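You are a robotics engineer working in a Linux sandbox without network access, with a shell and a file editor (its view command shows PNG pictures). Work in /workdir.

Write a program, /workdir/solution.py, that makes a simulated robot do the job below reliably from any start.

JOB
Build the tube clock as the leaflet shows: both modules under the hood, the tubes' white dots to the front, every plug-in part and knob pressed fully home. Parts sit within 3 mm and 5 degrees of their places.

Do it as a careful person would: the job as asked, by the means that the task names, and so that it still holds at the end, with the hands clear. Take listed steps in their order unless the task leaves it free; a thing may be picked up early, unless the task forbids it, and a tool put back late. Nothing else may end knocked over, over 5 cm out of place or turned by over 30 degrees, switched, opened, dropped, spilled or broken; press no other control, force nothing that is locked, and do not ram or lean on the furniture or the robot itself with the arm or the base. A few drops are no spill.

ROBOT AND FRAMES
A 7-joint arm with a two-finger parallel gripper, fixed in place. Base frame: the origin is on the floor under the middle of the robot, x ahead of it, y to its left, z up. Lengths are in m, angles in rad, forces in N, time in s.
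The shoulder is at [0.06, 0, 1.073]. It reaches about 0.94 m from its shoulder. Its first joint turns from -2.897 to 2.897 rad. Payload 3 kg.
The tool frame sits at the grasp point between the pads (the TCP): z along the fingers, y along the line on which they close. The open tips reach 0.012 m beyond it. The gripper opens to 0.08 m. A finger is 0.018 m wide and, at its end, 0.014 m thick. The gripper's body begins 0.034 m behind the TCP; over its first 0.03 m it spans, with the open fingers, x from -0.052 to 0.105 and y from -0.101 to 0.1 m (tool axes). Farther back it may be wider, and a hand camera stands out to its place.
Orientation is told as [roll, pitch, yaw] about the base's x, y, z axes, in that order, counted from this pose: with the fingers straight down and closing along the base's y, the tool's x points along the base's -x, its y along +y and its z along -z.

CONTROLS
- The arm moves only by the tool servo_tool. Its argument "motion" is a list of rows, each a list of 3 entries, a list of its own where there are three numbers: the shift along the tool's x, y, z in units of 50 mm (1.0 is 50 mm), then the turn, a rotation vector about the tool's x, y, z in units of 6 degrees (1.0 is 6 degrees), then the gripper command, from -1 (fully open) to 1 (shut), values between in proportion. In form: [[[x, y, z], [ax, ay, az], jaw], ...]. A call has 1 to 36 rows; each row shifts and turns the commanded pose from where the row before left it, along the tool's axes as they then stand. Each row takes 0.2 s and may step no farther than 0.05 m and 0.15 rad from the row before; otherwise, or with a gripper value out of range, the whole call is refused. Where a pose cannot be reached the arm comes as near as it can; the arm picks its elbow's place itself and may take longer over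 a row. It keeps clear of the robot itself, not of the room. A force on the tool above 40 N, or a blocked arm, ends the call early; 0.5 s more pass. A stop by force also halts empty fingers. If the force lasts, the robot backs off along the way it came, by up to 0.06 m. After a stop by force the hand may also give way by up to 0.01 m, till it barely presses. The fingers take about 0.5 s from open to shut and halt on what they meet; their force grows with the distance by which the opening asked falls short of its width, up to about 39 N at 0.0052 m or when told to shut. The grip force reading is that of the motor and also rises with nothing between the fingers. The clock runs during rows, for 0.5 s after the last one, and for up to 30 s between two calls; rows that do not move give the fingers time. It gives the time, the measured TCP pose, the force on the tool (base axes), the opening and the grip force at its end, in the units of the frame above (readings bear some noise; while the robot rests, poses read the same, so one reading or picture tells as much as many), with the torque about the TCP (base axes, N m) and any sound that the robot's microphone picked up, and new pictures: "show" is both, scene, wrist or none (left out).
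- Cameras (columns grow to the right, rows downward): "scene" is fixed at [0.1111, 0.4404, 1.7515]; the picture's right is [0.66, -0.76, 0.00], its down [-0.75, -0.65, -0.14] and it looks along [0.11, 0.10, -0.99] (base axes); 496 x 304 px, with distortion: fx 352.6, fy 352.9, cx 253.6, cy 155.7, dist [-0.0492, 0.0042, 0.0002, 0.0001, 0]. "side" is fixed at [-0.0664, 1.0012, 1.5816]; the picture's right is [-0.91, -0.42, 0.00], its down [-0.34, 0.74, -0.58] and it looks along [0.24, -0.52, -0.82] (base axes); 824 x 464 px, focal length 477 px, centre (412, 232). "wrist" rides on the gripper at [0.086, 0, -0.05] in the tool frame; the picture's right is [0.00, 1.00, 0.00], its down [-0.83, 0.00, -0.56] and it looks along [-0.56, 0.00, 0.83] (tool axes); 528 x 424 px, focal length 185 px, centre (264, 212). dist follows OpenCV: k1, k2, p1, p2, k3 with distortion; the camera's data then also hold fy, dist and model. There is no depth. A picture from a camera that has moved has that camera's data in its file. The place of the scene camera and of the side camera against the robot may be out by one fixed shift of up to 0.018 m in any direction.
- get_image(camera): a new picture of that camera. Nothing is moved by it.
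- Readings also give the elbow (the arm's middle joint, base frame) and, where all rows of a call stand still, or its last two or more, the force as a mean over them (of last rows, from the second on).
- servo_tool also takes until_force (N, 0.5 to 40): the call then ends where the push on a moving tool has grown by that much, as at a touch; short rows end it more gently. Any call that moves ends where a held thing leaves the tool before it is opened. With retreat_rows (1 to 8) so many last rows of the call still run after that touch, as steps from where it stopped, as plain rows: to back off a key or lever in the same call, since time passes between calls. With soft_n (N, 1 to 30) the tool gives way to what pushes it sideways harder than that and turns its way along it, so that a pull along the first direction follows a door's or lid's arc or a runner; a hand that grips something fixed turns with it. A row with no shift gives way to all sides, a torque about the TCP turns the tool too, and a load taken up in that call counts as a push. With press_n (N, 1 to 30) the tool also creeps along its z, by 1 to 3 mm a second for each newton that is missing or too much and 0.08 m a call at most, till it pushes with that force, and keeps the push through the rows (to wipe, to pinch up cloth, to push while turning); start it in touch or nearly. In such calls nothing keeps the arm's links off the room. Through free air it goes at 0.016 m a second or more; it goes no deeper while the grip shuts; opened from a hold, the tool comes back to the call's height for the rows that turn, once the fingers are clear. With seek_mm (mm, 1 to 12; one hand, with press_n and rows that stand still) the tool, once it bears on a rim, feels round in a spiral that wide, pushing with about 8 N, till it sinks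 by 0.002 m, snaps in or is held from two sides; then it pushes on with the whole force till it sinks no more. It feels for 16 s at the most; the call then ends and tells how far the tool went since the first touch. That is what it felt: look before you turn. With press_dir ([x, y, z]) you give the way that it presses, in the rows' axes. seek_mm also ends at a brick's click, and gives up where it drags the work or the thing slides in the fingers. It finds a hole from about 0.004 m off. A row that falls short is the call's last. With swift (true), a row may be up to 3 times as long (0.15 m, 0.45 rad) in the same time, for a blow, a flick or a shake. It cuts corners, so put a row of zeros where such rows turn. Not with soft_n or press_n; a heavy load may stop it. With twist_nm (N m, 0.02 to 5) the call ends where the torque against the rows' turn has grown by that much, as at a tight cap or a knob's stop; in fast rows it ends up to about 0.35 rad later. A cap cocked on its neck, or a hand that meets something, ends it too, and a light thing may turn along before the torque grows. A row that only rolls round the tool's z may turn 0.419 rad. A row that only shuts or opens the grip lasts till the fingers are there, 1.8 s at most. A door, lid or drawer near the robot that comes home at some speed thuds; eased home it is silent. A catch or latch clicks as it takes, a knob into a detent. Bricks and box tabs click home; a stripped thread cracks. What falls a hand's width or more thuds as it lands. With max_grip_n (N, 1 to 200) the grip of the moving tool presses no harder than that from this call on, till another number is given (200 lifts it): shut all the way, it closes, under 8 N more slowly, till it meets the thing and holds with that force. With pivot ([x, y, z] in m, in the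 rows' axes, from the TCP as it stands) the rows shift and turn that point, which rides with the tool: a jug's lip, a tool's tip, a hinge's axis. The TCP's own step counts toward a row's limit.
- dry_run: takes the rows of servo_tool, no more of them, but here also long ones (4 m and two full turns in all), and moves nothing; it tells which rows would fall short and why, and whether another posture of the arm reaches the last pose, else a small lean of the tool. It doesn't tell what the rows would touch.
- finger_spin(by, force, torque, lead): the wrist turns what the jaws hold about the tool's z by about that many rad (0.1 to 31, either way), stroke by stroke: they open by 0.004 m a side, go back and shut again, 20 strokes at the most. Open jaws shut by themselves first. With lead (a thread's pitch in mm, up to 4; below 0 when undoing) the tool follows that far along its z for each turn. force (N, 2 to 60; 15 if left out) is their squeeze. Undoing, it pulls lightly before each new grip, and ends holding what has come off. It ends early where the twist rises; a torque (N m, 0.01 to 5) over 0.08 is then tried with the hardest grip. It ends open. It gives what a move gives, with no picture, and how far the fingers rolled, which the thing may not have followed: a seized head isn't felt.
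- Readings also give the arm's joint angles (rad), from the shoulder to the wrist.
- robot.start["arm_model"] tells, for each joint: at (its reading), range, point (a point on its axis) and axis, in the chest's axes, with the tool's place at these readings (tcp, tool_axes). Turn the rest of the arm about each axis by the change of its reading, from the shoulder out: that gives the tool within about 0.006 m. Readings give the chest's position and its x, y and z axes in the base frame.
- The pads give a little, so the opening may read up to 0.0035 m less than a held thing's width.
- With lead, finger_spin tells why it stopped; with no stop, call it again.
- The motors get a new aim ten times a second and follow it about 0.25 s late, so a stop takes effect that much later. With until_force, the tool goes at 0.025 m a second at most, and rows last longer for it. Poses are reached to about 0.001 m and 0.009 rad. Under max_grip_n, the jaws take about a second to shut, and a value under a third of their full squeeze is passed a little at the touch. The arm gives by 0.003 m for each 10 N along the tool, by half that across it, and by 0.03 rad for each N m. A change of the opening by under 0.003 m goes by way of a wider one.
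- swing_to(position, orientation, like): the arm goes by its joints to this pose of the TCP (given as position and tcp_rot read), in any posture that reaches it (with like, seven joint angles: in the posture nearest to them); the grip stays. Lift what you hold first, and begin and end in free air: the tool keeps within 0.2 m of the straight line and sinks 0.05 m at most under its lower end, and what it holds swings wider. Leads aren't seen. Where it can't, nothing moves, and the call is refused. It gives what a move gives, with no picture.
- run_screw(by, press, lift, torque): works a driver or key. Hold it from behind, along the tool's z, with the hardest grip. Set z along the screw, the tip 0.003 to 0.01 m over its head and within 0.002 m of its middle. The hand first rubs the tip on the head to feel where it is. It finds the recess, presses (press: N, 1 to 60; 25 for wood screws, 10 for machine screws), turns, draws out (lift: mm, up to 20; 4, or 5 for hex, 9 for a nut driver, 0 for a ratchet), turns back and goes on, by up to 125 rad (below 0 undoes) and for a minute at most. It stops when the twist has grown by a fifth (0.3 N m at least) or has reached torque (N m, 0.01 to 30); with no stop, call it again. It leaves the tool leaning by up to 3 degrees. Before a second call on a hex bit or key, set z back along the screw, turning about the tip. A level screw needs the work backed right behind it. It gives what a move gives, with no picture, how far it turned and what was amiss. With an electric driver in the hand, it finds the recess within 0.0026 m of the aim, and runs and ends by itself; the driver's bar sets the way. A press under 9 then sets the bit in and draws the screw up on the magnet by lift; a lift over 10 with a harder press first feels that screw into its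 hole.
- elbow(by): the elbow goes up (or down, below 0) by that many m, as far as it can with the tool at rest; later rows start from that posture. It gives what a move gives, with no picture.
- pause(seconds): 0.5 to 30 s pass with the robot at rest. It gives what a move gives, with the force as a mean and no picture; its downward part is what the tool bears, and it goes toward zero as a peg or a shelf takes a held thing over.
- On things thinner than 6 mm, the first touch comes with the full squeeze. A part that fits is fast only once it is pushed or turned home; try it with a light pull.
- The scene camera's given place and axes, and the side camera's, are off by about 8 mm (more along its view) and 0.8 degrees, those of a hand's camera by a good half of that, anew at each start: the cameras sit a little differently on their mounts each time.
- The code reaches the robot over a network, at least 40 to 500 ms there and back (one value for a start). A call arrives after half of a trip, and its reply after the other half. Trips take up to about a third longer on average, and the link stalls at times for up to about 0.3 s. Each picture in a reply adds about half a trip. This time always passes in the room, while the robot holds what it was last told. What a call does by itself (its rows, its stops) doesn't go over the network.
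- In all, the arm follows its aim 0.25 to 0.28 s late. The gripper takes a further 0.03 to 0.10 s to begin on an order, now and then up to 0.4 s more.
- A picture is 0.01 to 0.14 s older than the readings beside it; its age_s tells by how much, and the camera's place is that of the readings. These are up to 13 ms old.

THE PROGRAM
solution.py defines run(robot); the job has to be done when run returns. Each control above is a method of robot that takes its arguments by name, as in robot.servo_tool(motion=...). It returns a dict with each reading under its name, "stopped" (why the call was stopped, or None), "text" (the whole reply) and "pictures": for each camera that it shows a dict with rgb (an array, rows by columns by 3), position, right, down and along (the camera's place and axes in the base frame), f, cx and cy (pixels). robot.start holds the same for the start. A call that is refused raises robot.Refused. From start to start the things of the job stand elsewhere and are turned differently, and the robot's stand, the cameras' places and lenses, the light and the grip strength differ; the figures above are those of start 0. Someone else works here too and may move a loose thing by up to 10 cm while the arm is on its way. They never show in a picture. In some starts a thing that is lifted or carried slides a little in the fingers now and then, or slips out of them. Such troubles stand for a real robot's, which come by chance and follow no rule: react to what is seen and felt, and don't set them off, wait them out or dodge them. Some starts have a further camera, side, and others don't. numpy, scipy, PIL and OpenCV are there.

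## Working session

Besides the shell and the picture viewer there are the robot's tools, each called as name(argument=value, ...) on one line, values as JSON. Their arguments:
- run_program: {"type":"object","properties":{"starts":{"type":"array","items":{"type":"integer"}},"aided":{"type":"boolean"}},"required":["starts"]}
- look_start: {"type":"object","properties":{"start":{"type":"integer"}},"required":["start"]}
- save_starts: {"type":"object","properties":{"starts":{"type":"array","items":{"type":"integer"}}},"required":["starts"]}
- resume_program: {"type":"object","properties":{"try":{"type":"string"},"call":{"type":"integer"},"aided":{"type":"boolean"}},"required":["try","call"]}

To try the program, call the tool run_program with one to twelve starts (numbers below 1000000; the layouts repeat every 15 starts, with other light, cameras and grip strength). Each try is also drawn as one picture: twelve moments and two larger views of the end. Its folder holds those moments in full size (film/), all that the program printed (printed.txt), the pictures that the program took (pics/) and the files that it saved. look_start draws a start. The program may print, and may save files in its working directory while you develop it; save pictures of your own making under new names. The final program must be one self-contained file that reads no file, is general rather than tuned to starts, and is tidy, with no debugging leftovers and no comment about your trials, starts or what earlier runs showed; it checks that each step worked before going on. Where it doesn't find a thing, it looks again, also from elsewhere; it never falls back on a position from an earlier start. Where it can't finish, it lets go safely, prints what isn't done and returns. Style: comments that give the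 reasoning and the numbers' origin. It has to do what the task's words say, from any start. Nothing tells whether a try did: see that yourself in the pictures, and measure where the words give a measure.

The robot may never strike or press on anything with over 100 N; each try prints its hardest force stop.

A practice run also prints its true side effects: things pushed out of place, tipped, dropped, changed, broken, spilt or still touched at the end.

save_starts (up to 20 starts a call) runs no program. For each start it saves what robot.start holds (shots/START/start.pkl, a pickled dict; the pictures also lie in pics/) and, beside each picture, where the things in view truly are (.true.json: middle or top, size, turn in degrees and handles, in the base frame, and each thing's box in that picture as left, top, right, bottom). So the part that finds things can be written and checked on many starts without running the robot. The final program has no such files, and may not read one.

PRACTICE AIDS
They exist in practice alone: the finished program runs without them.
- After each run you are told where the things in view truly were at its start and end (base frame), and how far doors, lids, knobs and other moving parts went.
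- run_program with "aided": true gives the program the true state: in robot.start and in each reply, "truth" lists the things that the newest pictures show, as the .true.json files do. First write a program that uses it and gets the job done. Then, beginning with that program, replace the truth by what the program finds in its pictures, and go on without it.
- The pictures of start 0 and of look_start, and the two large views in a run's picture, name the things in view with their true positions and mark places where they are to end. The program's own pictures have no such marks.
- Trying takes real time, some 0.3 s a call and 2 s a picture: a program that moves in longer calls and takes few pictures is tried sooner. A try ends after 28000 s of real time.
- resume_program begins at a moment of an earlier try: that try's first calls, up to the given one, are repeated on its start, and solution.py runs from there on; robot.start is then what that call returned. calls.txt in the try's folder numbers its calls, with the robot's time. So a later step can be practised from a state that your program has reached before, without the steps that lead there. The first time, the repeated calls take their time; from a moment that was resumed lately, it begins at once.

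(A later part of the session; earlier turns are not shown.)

```bash
cd /workdir && cat src/40_arm.py src/50_bench.py
```

```text
# ---------------------------------------------------------------------------
# The arm
# ---------------------------------------------------------------------------

DOWN = pose(np.diag([-1.0, 1.0, -1.0]))  # the tool at orientation zero
STILL = [0.0, 0.0, 0.0]


def tool_pose(reply):
    rotation = Rotation.from_euler("xyz", reply["tcp_rot"]).as_matrix()
    return pose(rotation, np.array(reply["position"]) * 1000) @ DOWN


def tool_at(place, yaw, tilt=0):
    """A tool pose: the camera looks along the heading yaw, and a tilt above 0 raises it."""
    return shift(*place) @ turn("z", yaw) @ turn("y", tilt) @ DOWN


def raised(tool, height):
    return moved(tool, UP * height)


class Setback(Exception):
    """A step did not go as planned."""


class Kinematics:
    """The arm's own model of its joints, to tell beforehand how it would follow a path."""

    def __init__(self, start):
        model = start["arm_model"]
        chest = pose(np.array(start["chest axes"]).T, np.array(start["chest position"]) * 1000)
        # Joints stay 0.1 rad from their ends, and the elbow 0.3 rad from straight, which it is at 0.47.
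        self.zero, self.limits = np.array(model["at"]), np.array(model["range"]) + [0.1, -0.1]
        self.limits[3, 0] = 0.77
        self.points = apply(chest, np.array(model["point"]) * 1000)
        self.axes = unit(np.array(model["axis"]) @ chest[:3, :3].T)
        self.tool = chest @ pose(np.array(model["tool_axes"]).T, np.array(model["tcp"]) * 1000)
        self.cross = np.cross(np.eye(3)[None], self.axes[:, None])

    def forward(self, joints):
        """The tool's pose, and a point on each joint's axis with that axis."""
        angle = (joints - self.zero)[:, None, None]
        links = np.tile(np.eye(4), (7, 1, 1))
        links[:, :3, :3] += np.sin(angle) * self.cross + (1 - np.cos(angle)) * self.cross @ self.cross
        links[:, :3, 3] = self.points - (links[:, :3, :3] @ self.points[..., None])[..., 0]
        for i in range(1, 7):
            links[i] = links[i - 1] @ links[i]
        points = (links[:, :3, :3] @ self.points[..., None])[..., 0] + links[:, :3, 3]
        return links[6] @ self.tool, points, (links[:, :3, :3] @ self.axes[..., None])[..., 0]

    def solve(self, joints, goal, steps=10):
        """The joint angles at a pose, by the least motion from these; None if there are none near."""
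        free = np.ones(7)
        for _ in range(steps):
            tool, points, axes = self.forward(joints)
            # Metres and radians are weighed against each other by a lever of 0.3 m.
            error = np.r_[(goal[:3, 3] - tool[:3, 3]) / 1000,
                          0.3 * cv2.Rodrigues(goal[:3, :3] @ tool[:3, :3].T)[0].ravel()]
            size = np.linalg.norm(error)
            if size < 0.0005:
                return joints
            jacobian = np.vstack([np.cross(axes, (tool[:3, 3] - points) / 1000).T, 0.3 * axes.T]) * free
            wish = joints + jacobian.T @ np.linalg.solve(jacobian @ jacobian.T + 3e-4 * np.eye(6),
                                                         error * min(1, 0.12 / size))
            joints = np.clip(wish, *self.limits.T)
            free *= joints == wish
        return None

    def wrist_turn(self, tool):
        """How far (degrees) the last joint is from the middle of its range with the hand at about this pose."""
        # With the hand down, that joint's angle is the arm's heading less the tool's yaw.
        angle = heading(tool[:3, 3] - self.points[0]) - (heading(tool[:3, 1]) - 90)
        return (angle - np.degrees(self.limits[6].mean()) + 180) % 360 - 180

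    def posture(self, goal):
        """Joint angles with the elbow up at which the tool has this pose, or None."""
        # The search begins facing the goal: shoulder a little forward, elbow bent, hand down.
        first, last = np.radians([heading(goal[:3, 3] - self.points[0]), self.wrist_turn(goal)])
        return self.solve(np.array([first, 0.3, 0, 1.9, 0, 1.0, self.limits[6].mean() + last]), goal, 20)

    def follow(self, joints, path):
        """The joint angles at each pose of a path, or None if it takes a joint to its end."""
        found = []
        for goal in path:
            joints = self.solve(joints, goal)
            if joints is None or (joints[:, None] == self.limits).any():
                return None
            found.append(joints)
        return found


class Arm:
    """The robot's controls in mm and poses. Rows count from the commanded pose, kept here as aim."""

    def __init__(self, robot):
        self.robot, self.kinematics = robot, Kinematics(robot.start)
        self.heard = ""
        self.read(robot.start)
        self.aim, self.jaw = self.pose, max(1 - self.gap / 40, -1)

    def read(self, reply):
        self.reply, self.pose = reply, tool_pose(reply)
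        self.joints = np.array(reply["joint angles"])
        self.gap = reply["finger_gap"] * 1000
        self.force = np.array(reply.get("mean force", reply["contact_force"]))
        self.heard += f" {reply.get('heard') or ''}"

    def swing(self, goal, joints):
        """Go to a pose with all joints turning evenly."""
        orientation = Rotation.from_matrix((goal @ DOWN)[:3, :3]).as_euler("xyz")
        try:
            self.read(self.robot.swing_to(position=(goal[:3, 3] / 1000).tolist(),
                                          orientation=orientation.tolist(), like=joints.tolist()))
        except self.robot.Refused as refusal:
            raise Setback(f"a swing was refused: {refusal}") from None
        self.aim = goal
        if self.reply["stopped"] or apart(self.pose, goal)[0] > 5:
            self.aim = self.pose
            raise Setback(f"a swing fell short: {self.reply['stopped']}")

    def move(self, path, step=15.0, rest=0, **options):
        """Go through poses in rows of step mm at most, then stand for some rows. True if not stopped."""
        rows, last = [], self.aim
        for goal in path:
            distance, angle = apart(last, goal)
            count = max(1, int(np.ceil(max(distance / step, angle / 8) - 1e-6)))
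            poses = [blend(last, goal, i / count) for i in range(count + 1)]
            for before, after in zip(poses, poses[1:]):
                six = untwist(inverse(before) @ after)
                rows.append((after, [(six[:3] / 50).tolist(), (six[3:] / 6).tolist(), self.jaw]))
            last = goal
        rows += [(last, [STILL, STILL, self.jaw])] * rest
        for first in range(0, len(rows), 36):
            poses, motion = zip(*rows[first:first + 36])
            self.read(self.robot.servo_tool(motion=list(motion), **options))
            if self.reply["stopped"] or "out of reach" in self.reply["text"]:
                self.aim = self.pose
                return False
            self.aim = poses[-1]
        return True

    def settle(self, goal, within=0.4):
        """Joint friction leaves the tool up to a mm off its aim: correct by the readings."""
        for _ in range(3):
            distance, angle = apart(self.pose, goal)
            if distance < within and angle < 0.5:
                break
            self.aim = blend(self.aim, self.pose, 0.6)
            self.move([goal])

    def grip(self, gap):
        self.jaw = float(np.clip(1 - gap / 40, -1, 1))
        self.move([], rest=2)

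    def press(self, force, rows=6, **options):
        """Push straight down with a force, giving way to the sides."""
        self.move([], rest=rows, press_n=force, press_dir=(-self.aim[2, :3]).tolist(), **options)
        # The aim ends below the tool, by what the arm and its joints' friction give: 0.5 mm a newton.
        self.aim = raised(self.pose, -0.5 * max(self.force[2], 0))

    def unload(self):
        """Ease a push off, so that the tool does not lunge when it lets go."""
        if self.force[2] > 4:
            self.press(2, rows=9, soft_n=1)

# ---------------------------------------------------------------------------
# The bench: where everything is believed to be
# ---------------------------------------------------------------------------

# The mat with a border of table about it, as it shows from afar.
MAT_ON_TABLE = Kind("mat on table", [box(720, 300, (-1, 0), "mat"), box(820, 400, (-2, -1), "table")])


class Blueness(Evidence):
    """Evidence for the mat while the light's colour is not known yet."""

    def favour(self, paint):
        blue = self.seen[..., 2] - self.seen[..., 1]
        # The mat's paint is about 15 % bluer than the greens and greys that fill most of a picture.
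        like = np.exp(-((blue - np.percentile(blue, 35) - 0.15) / 0.07) ** 4)
        # The border has half the mat's area, so an even tint scores nothing.
        return like if paint == PAINT_NUMBER["mat"] else -2 * like


def find_mat(views, shoulder):
    """The mat's pose with its front towards the robot, and how well it fits."""
    evidences = [Blueness(view, []) for view in views]
    scorer, found = Scorer(MAT_ON_TABLE, evidences, 600), []
    for evidence in evidences * 2:
        # Guesses lie on the rays of mat-like pixels, at the heights of a work table.
        pixels = np.argwhere(evidence.favour(PAINT_NUMBER["mat"]) > 0.9)[:, ::-1]
        if len(pixels):
            count, eye = 1000, evidence.view.eye
            rays = evidence.view.rays(RANDOM.choice(pixels, count))
            places = eye + rays * ((RANDOM.uniform(600, 900, count) - eye[2]) / np.minimum(rays[:, 2], -0.1))[:, None]
            places[:, :2] += RANDOM.normal(0, 100, (count, 2))
            guesses = poses_at(yaws(RANDOM.uniform(0, 360, count)), places=places)
            found.append(scorer.climb(guesses, [50, 50, 30, 0, 0, 10], keep=20, budget=160))
    if not found:
        return None, 0
    best = found[scorer.rate(np.array(found))[0].argmax()]
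    if best[:3, 1] @ (best[:3, 3] - shoulder) < 0:
        best = best @ turn("z", 180)
    return best, scorer.quality(best)


class Bench:
    """All things with their poses. Those that are fitted to the base ride with it."""

    def __init__(self, mat):
        self.table, self.mat, self.holders, self.headroom = (Thing(kind, mat) for kind in (TABLE, MAT, HOLDERS, HEADROOM))
        # Until it is seen, the leaflet is taken to stand as near as it could: at the mat's back edge.
        self.leaflet, self.base = Thing(LEAFLET, mat @ shift(0, 245, -10)), Thing(BASE, mat)
        self.loose, self.fitted = [], {}

    @property
    def things(self):
        return [self.table, self.mat, self.holders, self.leaflet, self.base, *self.fitted, *self.loose]

    def without(self, *things):
        return [thing for thing in self.things if thing not in things]

    def put_mat(self, place):
        self.table.pose = self.mat.pose = self.holders.pose = self.headroom.pose = place

    def put_base(self, place):
        self.base.pose = place
        for thing, seat in self.fitted.items():
            thing.pose = place @ seat

    def forget(self, thing):
        self.fitted.pop(thing, None)
        self.loose = [other for other in self.loose if other is not thing]

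    def lift_out(self, kind, poses):
        """Raise poses that reach into the mat or the table."""
        corners = (inverse(self.mat.pose) @ poses)[:, :3] @ np.c_[kind.hull.points, np.ones(len(kind.hull.points))].T
        on_mat = (np.abs(corners[:, 0]) < 358) & (np.abs(corners[:, 1]) < 148)
        poses[:, 2, 3] += np.maximum((np.where(on_mat, -1, -11) - corners[:, 2]).max(axis=1), 0)
        return poses

    def lacking(self, kind):
        return KIT[kind] - sum(thing.kind is kind for thing in self.things)


class Obstacles:
    """Tells how near moving things come to some that stand still."""

    ROOMY = 20.0

    def __init__(self, things):
        self.broad = [thing for thing in things if thing.kind.broad]
        clouds = [apply(thing.pose, thing.kind.dots) for thing in things if thing.kind not in (TABLE, MAT, HEADROOM)]
        points = np.vstack(clouds + [np.zeros((1, 3))])
        self.points = points[np.argsort(points[:, 2])]

    def gap(self, movers):
        """The least distance, up to ROOMY; below 0 where they overlap."""
        least = self.ROOMY
        for mover in movers:
            corners = apply(mover.pose, mover.kind.body.points)
            for thing in self.broad:
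                least = min(least, thing.kind.body.distance(apply(inverse(thing.pose), corners)).min())
            for solid in mover.kind.body.solids:
                corners = apply(mover.pose, solid.points)
                low, high = corners.min(axis=0) - least, corners.max(axis=0) + least
                near = self.points[slice(*np.searchsorted(self.points[:, 2], [low[2], high[2]]))]
                near = near[(near[:, 0] > low[0]) & (near[:, 0] < high[0]) & (near[:, 1] > low[1]) & (near[:, 1] < high[1])]
                if len(near):
                    least = min(least, solid.distance(apply(inverse(mover.pose), near)).min())
                if least < 0:
                    return least
        return least

    def arm_gap(self, joint_points):
        """The same for the forearm, taken as balls of 105 mm radius from the elbow to the wrist."""
        centres = np.linspace(joint_points[3], joint_points[5], 4)
        near = self.points[np.searchsorted(self.points[:, 2], centres[:, 2].min() - 105 - self.ROOMY):]
        gaps = [thing.kind.body.distance(apply(inverse(thing.pose), centres)).min() for thing in self.broad]
        gaps += [np.linalg.norm(near - centre, axis=1).min() for centre in centres if len(near)]
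        return min([self.ROOMY] + [gap - 105 for gap in gaps])


class Pilot:
    """Takes the hand, and what it holds, across the bench without touching anything."""

    def __init__(self, arm, bench):
        self.arm, self.bench, self.kinematics = arm, bench, arm.kinematics
        # The part in the hand, the grasp that was planned for it, and the tool's actual pose in its frame.
        self.held = self.hold = self.grasp = None

    def movers(self, tool):
        load = [Thing(self.held.kind, tool @ inverse(self.grasp))] if self.held else []
        return hand(tool, self.arm.gap) + load

    def airspace(self):
        """What the hand keeps clear of on its way: all things, and wherever a part could be unseen."""
        return Obstacles(self.bench.without(self.held) + [self.bench.headroom])

    def gap_at(self, joints, obstacles):
        tool, points, _ = self.kinematics.forward(joints)
        return min(obstacles.gap(self.movers(tool)), obstacles.arm_gap(points))

    def swing_is_free(self, first, last, obstacles):
        """Whether a swing keeps 15 mm off everything, or as far as its ends do."""
        # A step of 0.03 rad moves the hand by 25 mm at the most.
        count = int(np.abs(last - first).max() / 0.03) + 2
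        needed = min(15, self.gap_at(first, obstacles) - 2, self.gap_at(last, obstacles) - 2)
        return all(self.gap_at(joints, obstacles) > needed for joints in np.linspace(first, last, count)[1:-1])

    def above(self, tool, joints, level):
        """The pose straight over this one, at a level over the mat or as near to it as the arm gets."""
        top = self.bench.mat.pose[2, 3] + level
        while tool[2, 3] < top - 10:
            higher = raised(tool, min(40, top - tool[2, 3]))
            found = self.kinematics.solve(joints, higher)
            if found is None:
                break
            tool, joints = higher, found
        return tool, joints

    def rise(self):
        """Go straight up out of the things."""
        arm, obstacles = self.arm, self.airspace()
        height = next((h for h in range(0, 200, 10) if obstacles.gap(self.movers(raised(arm.pose, h))) > 13), 200)
        if height:
            arm.move([raised(arm.aim, height)], step=8)

    def travel(self, goal, joints):
        """Swing to a pose, directly if the way is free, else by way of higher poses."""
        arm, obstacles = self.arm, self.airspace()
        for level in (0, 150, 190, 240, 300, 370):
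            route = [(arm.aim, arm.joints), self.above(arm.aim, arm.joints, level),
                     self.above(goal, joints, level), (goal, joints)]
            legs = [(first, *last) for (_, first), last in zip(route, route[1:]) if last[1] is not first]
            if all(self.swing_is_free(first, last, obstacles) for first, _, last in legs):
                for first, tool, last in legs:
                    # A swing that bows far from the straight line is refused, so a wide one goes in pieces.
                    pieces = int(np.abs(last - first)[:6].max() / 1.0) + 1
                    for between in np.linspace(first, last, pieces + 1)[1:-1]:
                        arm.swing(self.kinematics.forward(between)[0], between)
                    arm.swing(tool, last)
                return
        raise Setback("there is no free way for the hand")
```

```bash
cd /workdir && cat src/60_eyes.py src/70_plans.py
```

```text
# ---------------------------------------------------------------------------
# Looking
# ---------------------------------------------------------------------------

# Pictures that cover the bench twice: the point looked at (mat's frame), the heading (0 is towards
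# the back) and the tool's tilt. The unlike headings and tilts also fix the camera's place on the hand.
SURVEY = [((0, -20), 0, -20), ((-260, 0), 0, 0), ((-270, 20), 110, -10), ((-40, 30), 90, 25),
          ((0, 50), 180, 0), ((260, 20), 130, 15), ((270, 0), -20, 0)]
FLAT = np.array([1, 1, 0, 0, 0, 1])  # the freedom of a thing that slides on the mat


class Eyes:
    """Takes pictures with the hand's camera and keeps the bench up to date by them."""

    def __init__(self, pilot, start):
        self.pilot, self.arm, self.bench = pilot, pilot.arm, pilot.bench
        self.mount = inverse(tool_pose(start)) @ camera_pose(start["pictures"]["wrist"])

    def snap(self):
        arm, pilot = self.arm, self.pilot
        arm.move([], rest=1, show="wrist")
        if pilot.held:
            pilot.held.pose = arm.pose @ inverse(pilot.grasp)
        view = View(arm.reply["pictures"]["wrist"], arm.pose, hand(arm.pose, arm.gap))
        view.pose = arm.pose @ self.mount
        view.balance(self.bench.things)
        return view

    def viewpoint(self, target, yaw, tilt, distance):
        """A free pose, with its joint angles, from which the camera faces a point much as asked."""
        obstacles = self.pilot.airspace()
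        choices = itertools.product(range(-160, 181, 20), (tilt, tilt - 15, tilt - 30, tilt + 15), (1, 1.15, 1.3, 1.6))
        for swerve, slant, stretch in sorted(choices, key=lambda c: abs(c[0]) + 1.5 * abs(c[1] - tilt) + 120 * c[2]):
            tool = tool_at((0, 0, 0), yaw + swerve, slant)
            tool = moved(tool, target - apply(tool @ self.mount, UP * distance * stretch))
            if obstacles.gap(self.pilot.movers(tool)) > 13:
                joints = self.pilot.kinematics.posture(tool)
                if joints is not None and self.pilot.gap_at(joints, obstacles) > 12:
                    return tool, joints
        raise Setback("there is no place to look from")

    def look(self, target, yaw, tilt=0, distance=150):
        self.pilot.travel(*self.viewpoint(target, yaw, tilt, distance))
        return self.snap()

    def sweep(self, swerve=0):
        """The survey's pictures; a swerve takes them from other sides."""
        mat = self.bench.mat.pose
        return [self.look(apply(mat, (*point, 0)), heading(mat[:3, 1]) + yaw + swerve, tilt, 310)
                for point, yaw, tilt in SURVEY]

    def evidences(self, thing, views, reach=0):
        """What the pictures show about a thing's place, and so much farther, that the others do not explain."""
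        others = self.bench.without(thing, *(self.bench.fitted if thing is self.bench.base else ()))
        return [Evidence(view.about(thing.middle, thing.kind.body.radius + reach), others) for view in views]

    def nudge(self, thing, views, spread, axes=np.eye(3), reaches=(3, 2, 2)):
        """Fit a thing's edges to the pictures by shifts and turns about its middle. Gives the share found."""
        start, frame = thing.pose, pose(axes, thing.middle)
        subjects = [thing] + (list(self.bench.fitted) if thing is self.bench.base else [])

        def place(numbers):
            thing.pose = frame @ twist(numbers) @ inverse(frame) @ start
            if thing is self.bench.base:
                self.bench.put_base(thing.pose)

        numbers, share = adjust(views, subjects, self.bench.things, place, np.maximum(spread, 1e-3), reaches)
        place(numbers)
        return share

    def slide(self, kind, evidences, xs, ys, yaw, height=0):
        """The best pose for a large thing that lies flat, within bounds in the mat's frame, and its quality."""
        scorer, count = Scorer(kind, evidences, 400), 1500
        places = np.c_[RANDOM.uniform(*xs, count), RANDOM.uniform(*ys, count), np.full(count, height)]
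        guesses = self.bench.mat.pose @ poses_at(yaws(RANDOM.uniform(-yaw, yaw, count)), places=places)
        best = scorer.climb(guesses, FLAT * [15, 15, 0, 0, 0, 6], rounds=10, keep=16, budget=128)
        return best, scorer.quality(best)

    def find_base(self, views):
        """Find the base anywhere near the mat's middle; once the hood is on, that shows more of it."""
        bench = self.bench
        evidences = [Evidence(view, [bench.table, bench.mat, bench.holders, bench.leaflet]) for view in views]
        kind, height = next(((HOOD, seat[2, 3]) for thing, seat in bench.fitted.items() if thing.kind is HOOD), (BASE, 0))
        place, quality = self.slide(kind, evidences, (-150, 150), (-100, 170), 40, height)
        note("base", quality)
        if quality < 0.1:
            raise Setback("the base is not in sight")
        bench.put_base(raised(place, -height))

    def find_hood(self, views):
        """Find the hood on the table or, however it leans, on other things."""
        bench = self.bench
        evidences = [Evidence(view, bench.things) for view in views]
        scorer, lift_out = Scorer(HOOD, evidences, 400), functools.partial(bench.lift_out, HOOD)
        # Its ends look alike; a turn of under 90 degrees keeps the side in front that was there.
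        flat = [self.slide(HOOD, evidences, (-330, 330), (-200, 200), 85, height)[0] for height in (0, 0, 35)]
        hood = Thing(HOOD, scorer.climb(np.repeat(flat, 6, axis=0), [6, 6, 6, 8, 3, 2], keep=18, budget=180, mend=lift_out))
        note("hood", scorer.quality(hood.pose), hood)
        if scorer.quality(hood.pose) < 0.3:
            raise Setback("the hood is not in sight")
        bench.loose.append(hood)
        self.nudge(hood, views, [5, 5, 5, 5, 2, 2], reaches=(5, 3, 2))
        if self.stand_up(hood, 5):
            self.nudge(hood, views, [2, 2, 2, 0, 0, 1])
        note("hood", hood)

    def stand_up(self, thing, within):
        """A thing that seems to lean by only a little stands on its flat end. True if this one does."""
        upright = lean(thing.pose) < within
        if upright:
            thing.pose = poses_at(yaws([heading(thing.pose[:3, 0])]), thing.kind.body.middle, thing.middle)[0]
        return upright

    def calibrate(self, views):
        """Find the mat, base and hood closely, and with them the camera's true place on the hand."""
        bench = self.bench
        mat, mount = bench.mat.pose, self.mount

        def place_mat(numbers):
            bench.put_mat(mat @ twist([*numbers[:3], 0, 0, numbers[3]]))

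        place_mat(adjust(views, [bench.mat], [bench.table, bench.mat], place_mat, [40, 40, 30, 3], (28, 16, 8, 5))[0])
        for view in views:
            view.balance([bench.table, bench.mat])
        evidences = [Evidence(view, [bench.table, bench.mat, bench.holders]) for view in views]
        leaflet, quality = self.slide(LEAFLET, evidences, (-300, 300), (245, 450), 30, -10)
        if quality > 0.2:
            bench.leaflet.pose = leaflet
        self.find_base(views)
        hood, quality = self.slide(HOOD, evidences, (-150, 150), (-150, 120), 60)
        if quality < 0.2:
            raise Setback("the hood is not in sight")
        bench.loose = [Thing(HOOD, hood)]
        mat = bench.mat.pose
        base, hood = inverse(mat) @ bench.base.pose, inverse(mat) @ hood

        def place(numbers):
            place_mat(numbers)
            bench.put_base(bench.mat.pose @ base @ twist([*numbers[4:6], 0, 0, 0, numbers[6]]))
            bench.loose[0].pose = bench.mat.pose @ hood @ twist([*numbers[7:9], 0, 0, 0, numbers[9]])
            self.mount = mount @ twist(numbers[10:])
            for view in views:
                view.pose = view.tool @ self.mount

        numbers, share = adjust(views, [bench.mat, bench.holders, bench.base, bench.loose[0]], bench.things, place,
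                                [5, 5, 8, 1] + [5, 5, 2] * 2 + [5] * 3 + [1] * 3, (8, 5, 3, 2, 2))
        place(numbers)
        note("calibrated", share, untwist(inverse(mount) @ self.mount))
        if share < 0.5:
            raise Setback("the pictures do not agree")
        self.nudge(bench.leaflet, views, FLAT * [8, 8, 0, 0, 0, 3], reaches=(8, 5, 3))
        note("leaflet", bench.leaflet)

    def spot(self, views):
        """Find the parts that the bench lacks among what the pictures show and nothing known explains."""
        bench = self.bench
        evidences = [Evidence(view, bench.things) for view in views]
        # A grid over the table as far as a part could have been moved or have rolled.
        points = apply(bench.mat.pose, np.mgrid[-500:501:4, -240:290:4, -2:80:7].reshape(3, -1).T)
        points = points[LEAFLET.body.distance(apply(inverse(bench.leaflet.pose), points)) > 10]
        located = [e.locate((e.projection @ np.c_[points, np.ones(len(points))].T).astype(np.float32)) for e in evidences]
        witnesses = sum(seen.astype(np.float32) for _, seen in located)
        for kind in KIT:
            tried, misses = np.zeros(len(points), bool), 0
            while bench.lacking(kind) and misses < 3 and kind is not HOOD:
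                votes = sum(cv2.blur(evidence.favour(kind.mark_paint), (3, 3)).ravel()[index] * seen
                            for evidence, (index, seen) in zip(evidences, located)) / (witnesses + 1)
                mark = points[np.where(tried, -1, votes).argmax()]
                tried |= np.linalg.norm(points - mark, axis=1) < 20
                note("seed", kind.name, apply(inverse(bench.mat.pose), mark), np.where(tried, -1, votes).max(), votes.max())
                thing = Thing(kind, shift(*(mark - kind.mark)))
                if self.inspect(thing):
                    for evidence in evidences:
                        evidence.explain(thing)
                else:
                    misses += 1

    def inspect(self, thing):
        """Look closely from three sides at a part's believed place. The bench keeps the part if it is there."""
        bench, kind, mark = self.bench, thing.kind, apply(thing.pose, thing.kind.mark)
        bench.forget(thing)
        back = heading(bench.mat.pose[:3, 1])
        views = [self.look(mark, back + side) for side in (0, 100, -130)]
        scorer, count = Scorer(kind, self.evidences(thing, views, 30)), 4000
        guesses = poses_at(resting(kind, count), kind.mark, mark + RANDOM.normal(0, 6, (count, 3)))
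        thing.pose = scorer.climb(guesses, [3, 3, 3, 14, 14, 20], rounds=18, mend=functools.partial(bench.lift_out, kind))
        quality, thing.doubted = scorer.quality(thing.pose), False
        bench.loose.append(thing)
        share = self.nudge(thing, views, [2, 2, 2, 6, 6, 6])
        note("found", quality, share, thing)
        if quality < 0.25 or share < 0.45:
            bench.forget(thing)
            return False
        if kind is KNOB:
            self.find_detail(thing, BORE, np.array([np.eye(4), shift(0, 0, 16) @ turn("x", 180)]), views)
        upright = self.stand_up(thing, 8 if kind is KNOB else 4)
        if upright:
            self.nudge(thing, views, [2, 2, 2, 0, 0, 4])
        if kind is TUBE:
            spins = poses_at(yaws(np.arange(0, 360, 2)))
            thing.oriented = self.find_detail(thing, DOT, spins, views)
            if thing.oriented and upright:
                # The dot's edges tell the turn to half a degree, but only when seen from straight ahead.
                views = [self.look(thing.middle, heading(thing.pose[:3, 1]), -10)]
                thing.oriented = self.find_detail(thing, DOT, spins, views)
                self.nudge(thing, views, [0.3, 0.3, 0.3, 0, 0, 4])
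        note("  fine", thing)
        return True

    def find_detail(self, thing, detail, changes, views):
        """Of poses that look alike but for a small detail, take the best. True if the detail shows."""
        poses = thing.pose @ changes
        merit, sight = Scorer(detail, self.evidences(thing, views), 2000).rate(poses)
        merit -= 0.3 * sight  # the paint round the detail scores up to that share
        note("  detail", merit.max(), merit.min(), sight[merit.argmax()])
        thing.pose = poses[merit.argmax()]
        return merit.max() > 1.5

    def missing(self, views):
        """The parts whose places the pictures show, and show to be empty."""
        gone = []
        for thing in self.bench.loose + list(self.bench.fitted):
            near = [view for view in views if view.contains(view.project(thing.middle), 10)
                    and np.linalg.norm(view.eye - thing.middle) < 420]
            if near and thing is not self.pilot.held:
                merit, sight = Scorer(thing.kind, self.evidences(thing, near)).rate(thing.pose[None])
                if merit[0] < 0: note("  watch", merit[0] / (sight[0] + 50), sight[0], thing)
                if merit[0] < -0.25 * (sight[0] + 50):
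                    gone.append(thing)
        return gone

    def confirm(self, thing, view):
        """Whether a picture shows a thing within 3 mm of its believed place, which it then corrects."""
        before = thing.pose
        share = self.nudge(thing, [view], FLAT * [2, 2, 0, 0, 0, 1])
        note("confirm", thing.kind.name, share, untwist(inverse(before) @ thing.pose))
        return share > 0.4 and apart(before, thing.pose)[0] < 3

    def check_grasp(self, view):
        """Correct the grasp by a picture of the part in the hand: it may have slid or turned on the pads."""
        pilot, thing, axes = self.pilot, self.pilot.held, view.tool[:3, :3]
        expected, fits = thing.pose, []
        scorer = Scorer(thing.kind, self.evidences(thing, [view], 20))
        slid = scorer.climb(np.repeat(expected[None], 10, axis=0), [5, 0, 5, 0, 10, 0], axes, keep=10, budget=200)
        # One picture tells distance poorly, so the expected pose is trusted unless another fits clearly better.
        for start, trust in ((expected, 0.08), (slid, 0)):
            thing.pose = start
            fits.append((self.nudge(thing, [view], [0.7, 0.2, 0.7, 0.3, 2, 0.3], axes) + trust, thing.pose))
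            note("in hand", fits[-1][0], scorer.quality(thing.pose), untwist(inverse(pose(axes, thing.middle)) @ thing.pose @ inverse(expected) @ pose(axes, thing.middle)))
        share, thing.pose = max(fits, key=lambda fit: fit[0])
        if share < 0.35:
            raise Setback(f"the {thing.kind.name} does not show in the hand as it should")
        pilot.grasp = inverse(thing.pose) @ view.tool

# ---------------------------------------------------------------------------
# Planning: how to hold a part so that it can be both picked up and put in its place
# ---------------------------------------------------------------------------

MARGIN = 1.5  # the least gap to things that the hand passes; their places are known to about 0.7 mm
SLACKS = (8, 4)  # how far each finger opens beyond the part: the more the better


class Grasp:
    """A way to hold a part. pose is the tool's in the part's frame; tilt counts from along its axis."""

    def __init__(self, kind, place, width, tilt, cost):
        self.kind, self.pose, self.width, self.tilt, self.cost = kind, place, width, tilt, cost

    def is_clean(self):
        """Whether the shut hand touches the part with its pads alone."""
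        return alone(self.kind).gap(hand(self.pose, self.width + 1.5)) > 0.4


@functools.cache
def alone(kind):
    return Obstacles([Thing(kind, np.eye(4))])


@functools.cache
def grasps(kind):
    """At each pinch: either way round, at any tilt, and with the pads drawn back by up to 10 mm."""
    found = []
    for (middle, closing, width, cost), side in itertools.product(kind.pinches, (1, -1)):
        y, z = side * np.array(closing), ALONG_X if closing[2] else -UP
        for tilt, back in itertools.product(range(-165, 181, 15), range(0, 11, 2)):
            place = pose(np.c_[np.cross(y, z), y, z], middle) @ turn("y", tilt) @ shift(0, 0, -back)
            askew = lean(place @ DOWN)
            found.append(Grasp(kind, place, width, askew, cost + back / 4 + askew / 8))
    return found


class Visit:
    """The hand's way down to a tool pose and up again: open on one way, with the part on the other."""

    def __init__(self, tool, opening, over, joints, movers, room):
        self.tool, self.opening, self.over, self.joints = tool, opening, over, joints
        self.movers, self.room = movers, room


def short_of(tool):
    """Where the open hand begins its last, straight way along the fingers."""
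    return tool @ shift(0, 0, -20)


class Plan:
    """A part's way: to a seat on the base, into a holder or onto the free mat."""

    def __init__(self, thing, grasp, fetch, goal, bring, cost):
        self.thing, self.grasp, self.fetch, self.goal, self.bring = thing, grasp, fetch, goal, bring
        self.cost = cost + grasp.cost + sum(max(0, 8 - visit.room) / 2 for visit in (fetch, bring) if visit)


class Planner:
    """Plans for one part, among all things but those to be ignored."""

    def __init__(self, pilot, thing, ignored=()):
        self.pilot, self.bench, self.thing = pilot, pilot.bench, thing
        others = self.bench.without(thing, *ignored)
        self.obstacles, self.airspace = Obstacles(others), Obstacles(others + [self.bench.headroom])
        self.standing = Obstacles([other for other in others if not other.kind.broad])
        self.loose = Obstacles([other for other in others if other in self.bench.loose])
        self.floor = self.bench.mat.pose[2, 3]

    def visit(self, place, grasp, load_margin):
        """The hand's way to the part at this pose, or None if it is blocked or out of reach."""
        kind, tool = self.thing.kind, place @ grasp.pose
        for slack in SLACKS:
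            opening = min(grasp.width + 2 * slack, 80)
            if self.obstacles.gap(hand(tool, opening)) > MARGIN:
                break
        else:
            return None
        load = [Thing(kind, raised(place, height)) for height in (4, 15, 30, 50)]
        if self.loose.gap(load) < load_margin:
            return None
        for height in range(50, 200, 15):
            over = raised(tool, height)
            if self.airspace.gap(hand(over, opening) + [Thing(kind, raised(place, height))]) > 18:
                break
        else:
            return None
        way = [blend(over, short_of(tool), share) for share in (0.4, 0.7, 1)] + [tool]
        passing_by = [piece for step in way for piece in hand(step, opening)]
        itself = [Thing(piece.kind, inverse(place) @ piece.pose) for piece in passing_by]
        if self.obstacles.gap(passing_by) < MARGIN or alone(kind).gap(itself) < 0.4:
            return None
        kinematics = self.pilot.kinematics
        joints = kinematics.posture(over)
        down = None if joints is None else kinematics.follow(joints, way)
        if down is None or self.obstacles.arm_gap(kinematics.forward(down[-1])[1]) < 5:
            return None
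        return Visit(tool, opening, over, joints, passing_by + load, self.standing.gap(hand(tool, opening)))

    def holds(self, wanted):
        """The wanted grasps by which the part can be picked up, the best first, each with its visit."""
        if self.pilot.held:
            if wanted(self.pilot.hold):
                yield self.pilot.hold, None
            return
        place = self.thing.pose
        choice = [grasp for grasp in grasps(self.thing.kind) if wanted(grasp)]
        tools = place @ np.array([grasp.pose for grasp in choice]).reshape(-1, 4, 4)
        slant = np.degrees(np.arccos(np.clip(-tools[:, 2, 2], -1, 1)))
        corners = np.vstack([apply(piece.pose, piece.kind.body.points) for piece in hand(np.eye(4), 20)])
        lowest = (tools[:, 2, :3] @ corners.T).min(axis=1) + tools[:, 2, 3]
        order = np.argsort([grasp.cost for grasp in choice] + slant / 20, kind="stable")
        for i in order[((slant < 80) & (lowest > self.floor - 10))[order]]:
            visit = choice[i].is_clean and self.visit(place, choice[i], -MARGIN)
            if visit:
                yield choice[i], visit

    def best(self, wanted, goals, load_margin, tries):
        """The best of the first few plans; goals(grasp) gives poses for the part, each with a cost."""
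        found, visits = [], {}
        for grasp, fetch in itertools.islice(self.holds(wanted), tries):
            for goal, cost in goals(grasp):
                # A round part gives the same pose of the tool in many ways.
                key = (np.round((goal @ grasp.pose)[:3] * [20, 20, 20, 1]) + 0.0).tobytes(), grasp.width
                if key not in visits:
                    visits[key] = self.visit(goal, grasp, load_margin)
                if visits[key]:
                    found.append(Plan(self.thing, grasp, fetch, goal, visits[key], cost))
                    break
            if len(found) >= 20:
                break
        return min(found, key=lambda plan: plan.cost, default=None)

    def plug_into(self, places):
        """A plan to one of these places. The arm presses well only within 30 degrees of the fingers' line."""
        kind = self.thing.kind
        # A lamp's peg is hidden, so its turn is felt for at the socket; until then any turn will do.
        turns = range(0, 360, 15 if kind in (LAMP, KNOB) else kind.fold)

        def goals(grasp):
            options = [(place @ turn("z", angle), rank) for rank, place in enumerate(places) for angle in turns]
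            return sorted(((goal, 3 * rank + self.wrist_strain(goal @ grasp.pose)) for goal, rank in options),
                          key=lambda option: option[1])

        return self.best(lambda grasp: grasp.tilt < 31, goals, 3, 400) if self.thing.oriented else None

    def wrist_strain(self, tool):
        """0 with the last joint in the middle of its range, 2 near its ends."""
        return abs(self.pilot.kinematics.wrist_turn(tool)) / 90

    def spots(self):
        """Free places in the mat's frame, the best first: far from other things and within easy reach."""
        grid = np.mgrid[-320:321:40, -110:111:37, 8:9].reshape(3, -1).T
        points = apply(self.bench.mat.pose, grid)
        room = np.array([np.linalg.norm(self.standing.points - point, axis=1).min() for point in points])
        reach = np.linalg.norm((points - self.pilot.kinematics.points[0])[:, :2], axis=1)
        cost = np.maximum(75 - room, 0) / 5 + np.maximum(np.abs(reach - 560) - 90, 0) / 15
        return [(grid[i], cost[i]) for i in np.argsort(cost)[:30] if room[i] > 35]

    def set_down(self, leans):
        """A plan to put the part on the free mat, so that it leans by an angle within these bounds."""
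        kind, mat = self.thing.kind, self.bench.mat.pose

        @functools.cache
        def stances(grasp):
            """Tool poses over the origin at which the part touches the mat and the hand does not."""
            found = []
            upright = np.degrees(np.arctan2(grasp.pose[2, 0], -grasp.pose[2, 2]))
            for tilt in [upright, *range(-30, 76, 15)]:
                tool = tool_at((0, 0, 0), 0, tilt)
                place = tool @ inverse(grasp.pose)
                if leans[0] <= lean(place) <= leans[1] and abs(tilt) < 85:
                    place = moved(place, -apply(place, kind.body.middle))
                    place = raised(place, -apply(place, kind.body.points)[:, 2].min())
                    pieces = hand(place @ grasp.pose, grasp.width)
                    if min(apply(piece.pose, piece.kind.body.points)[:, 2].min() for piece in pieces) > MARGIN:
                        found.append(place)
            return sorted(found, key=lean)[:2]

        def goals(grasp):
            for place, (point, cost) in itertools.product(stances(grasp), self.spots):
                options = [shift(*point[:2], 0) @ turn("z", yaw) @ place for yaw in range(0, 360, 30)]
                # All of it comes to rest on the mat, and the hood keeps its front to the front.
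                options = [mat @ option for option in options if (kind is not HOOD or option[0, 0] > 0.8)
                           and (np.abs(apply(option, kind.hull.points)[:, :2]) < (350, 145)).all()]
                for goal in sorted(options, key=lambda option: self.wrist_strain(option @ grasp.pose)):
                    yield goal, cost + lean(place) / 10

        return self.best(stances, goals, 20, 60)

    def put_right(self):
        """A plan that leaves the part easier to take, or at least elsewhere."""
        thing, kind = self.thing, self.thing.kind
        # A module tips over on its peg; its holder keeps it upright.
        holder = self.bench.mat.pose @ HOLDER_OF[kind] if kind in HOLDER_OF else None
        plan = self.plug_into([holder]) if holder is not None and apart(holder, thing.pose)[0] > 3 else None
        if plan:
            return plan, True
        # A squat part that is turned part of the way falls on towards upright; a slender one may only lie.
        for leans in [(0, 1.5)] + ([(85, 100)] if kind.slender else [(0, lean(thing.pose) - 40), (0, 180)]):
            plan = self.set_down(leans)
            if plan:
                return plan, False
        return None, False
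```

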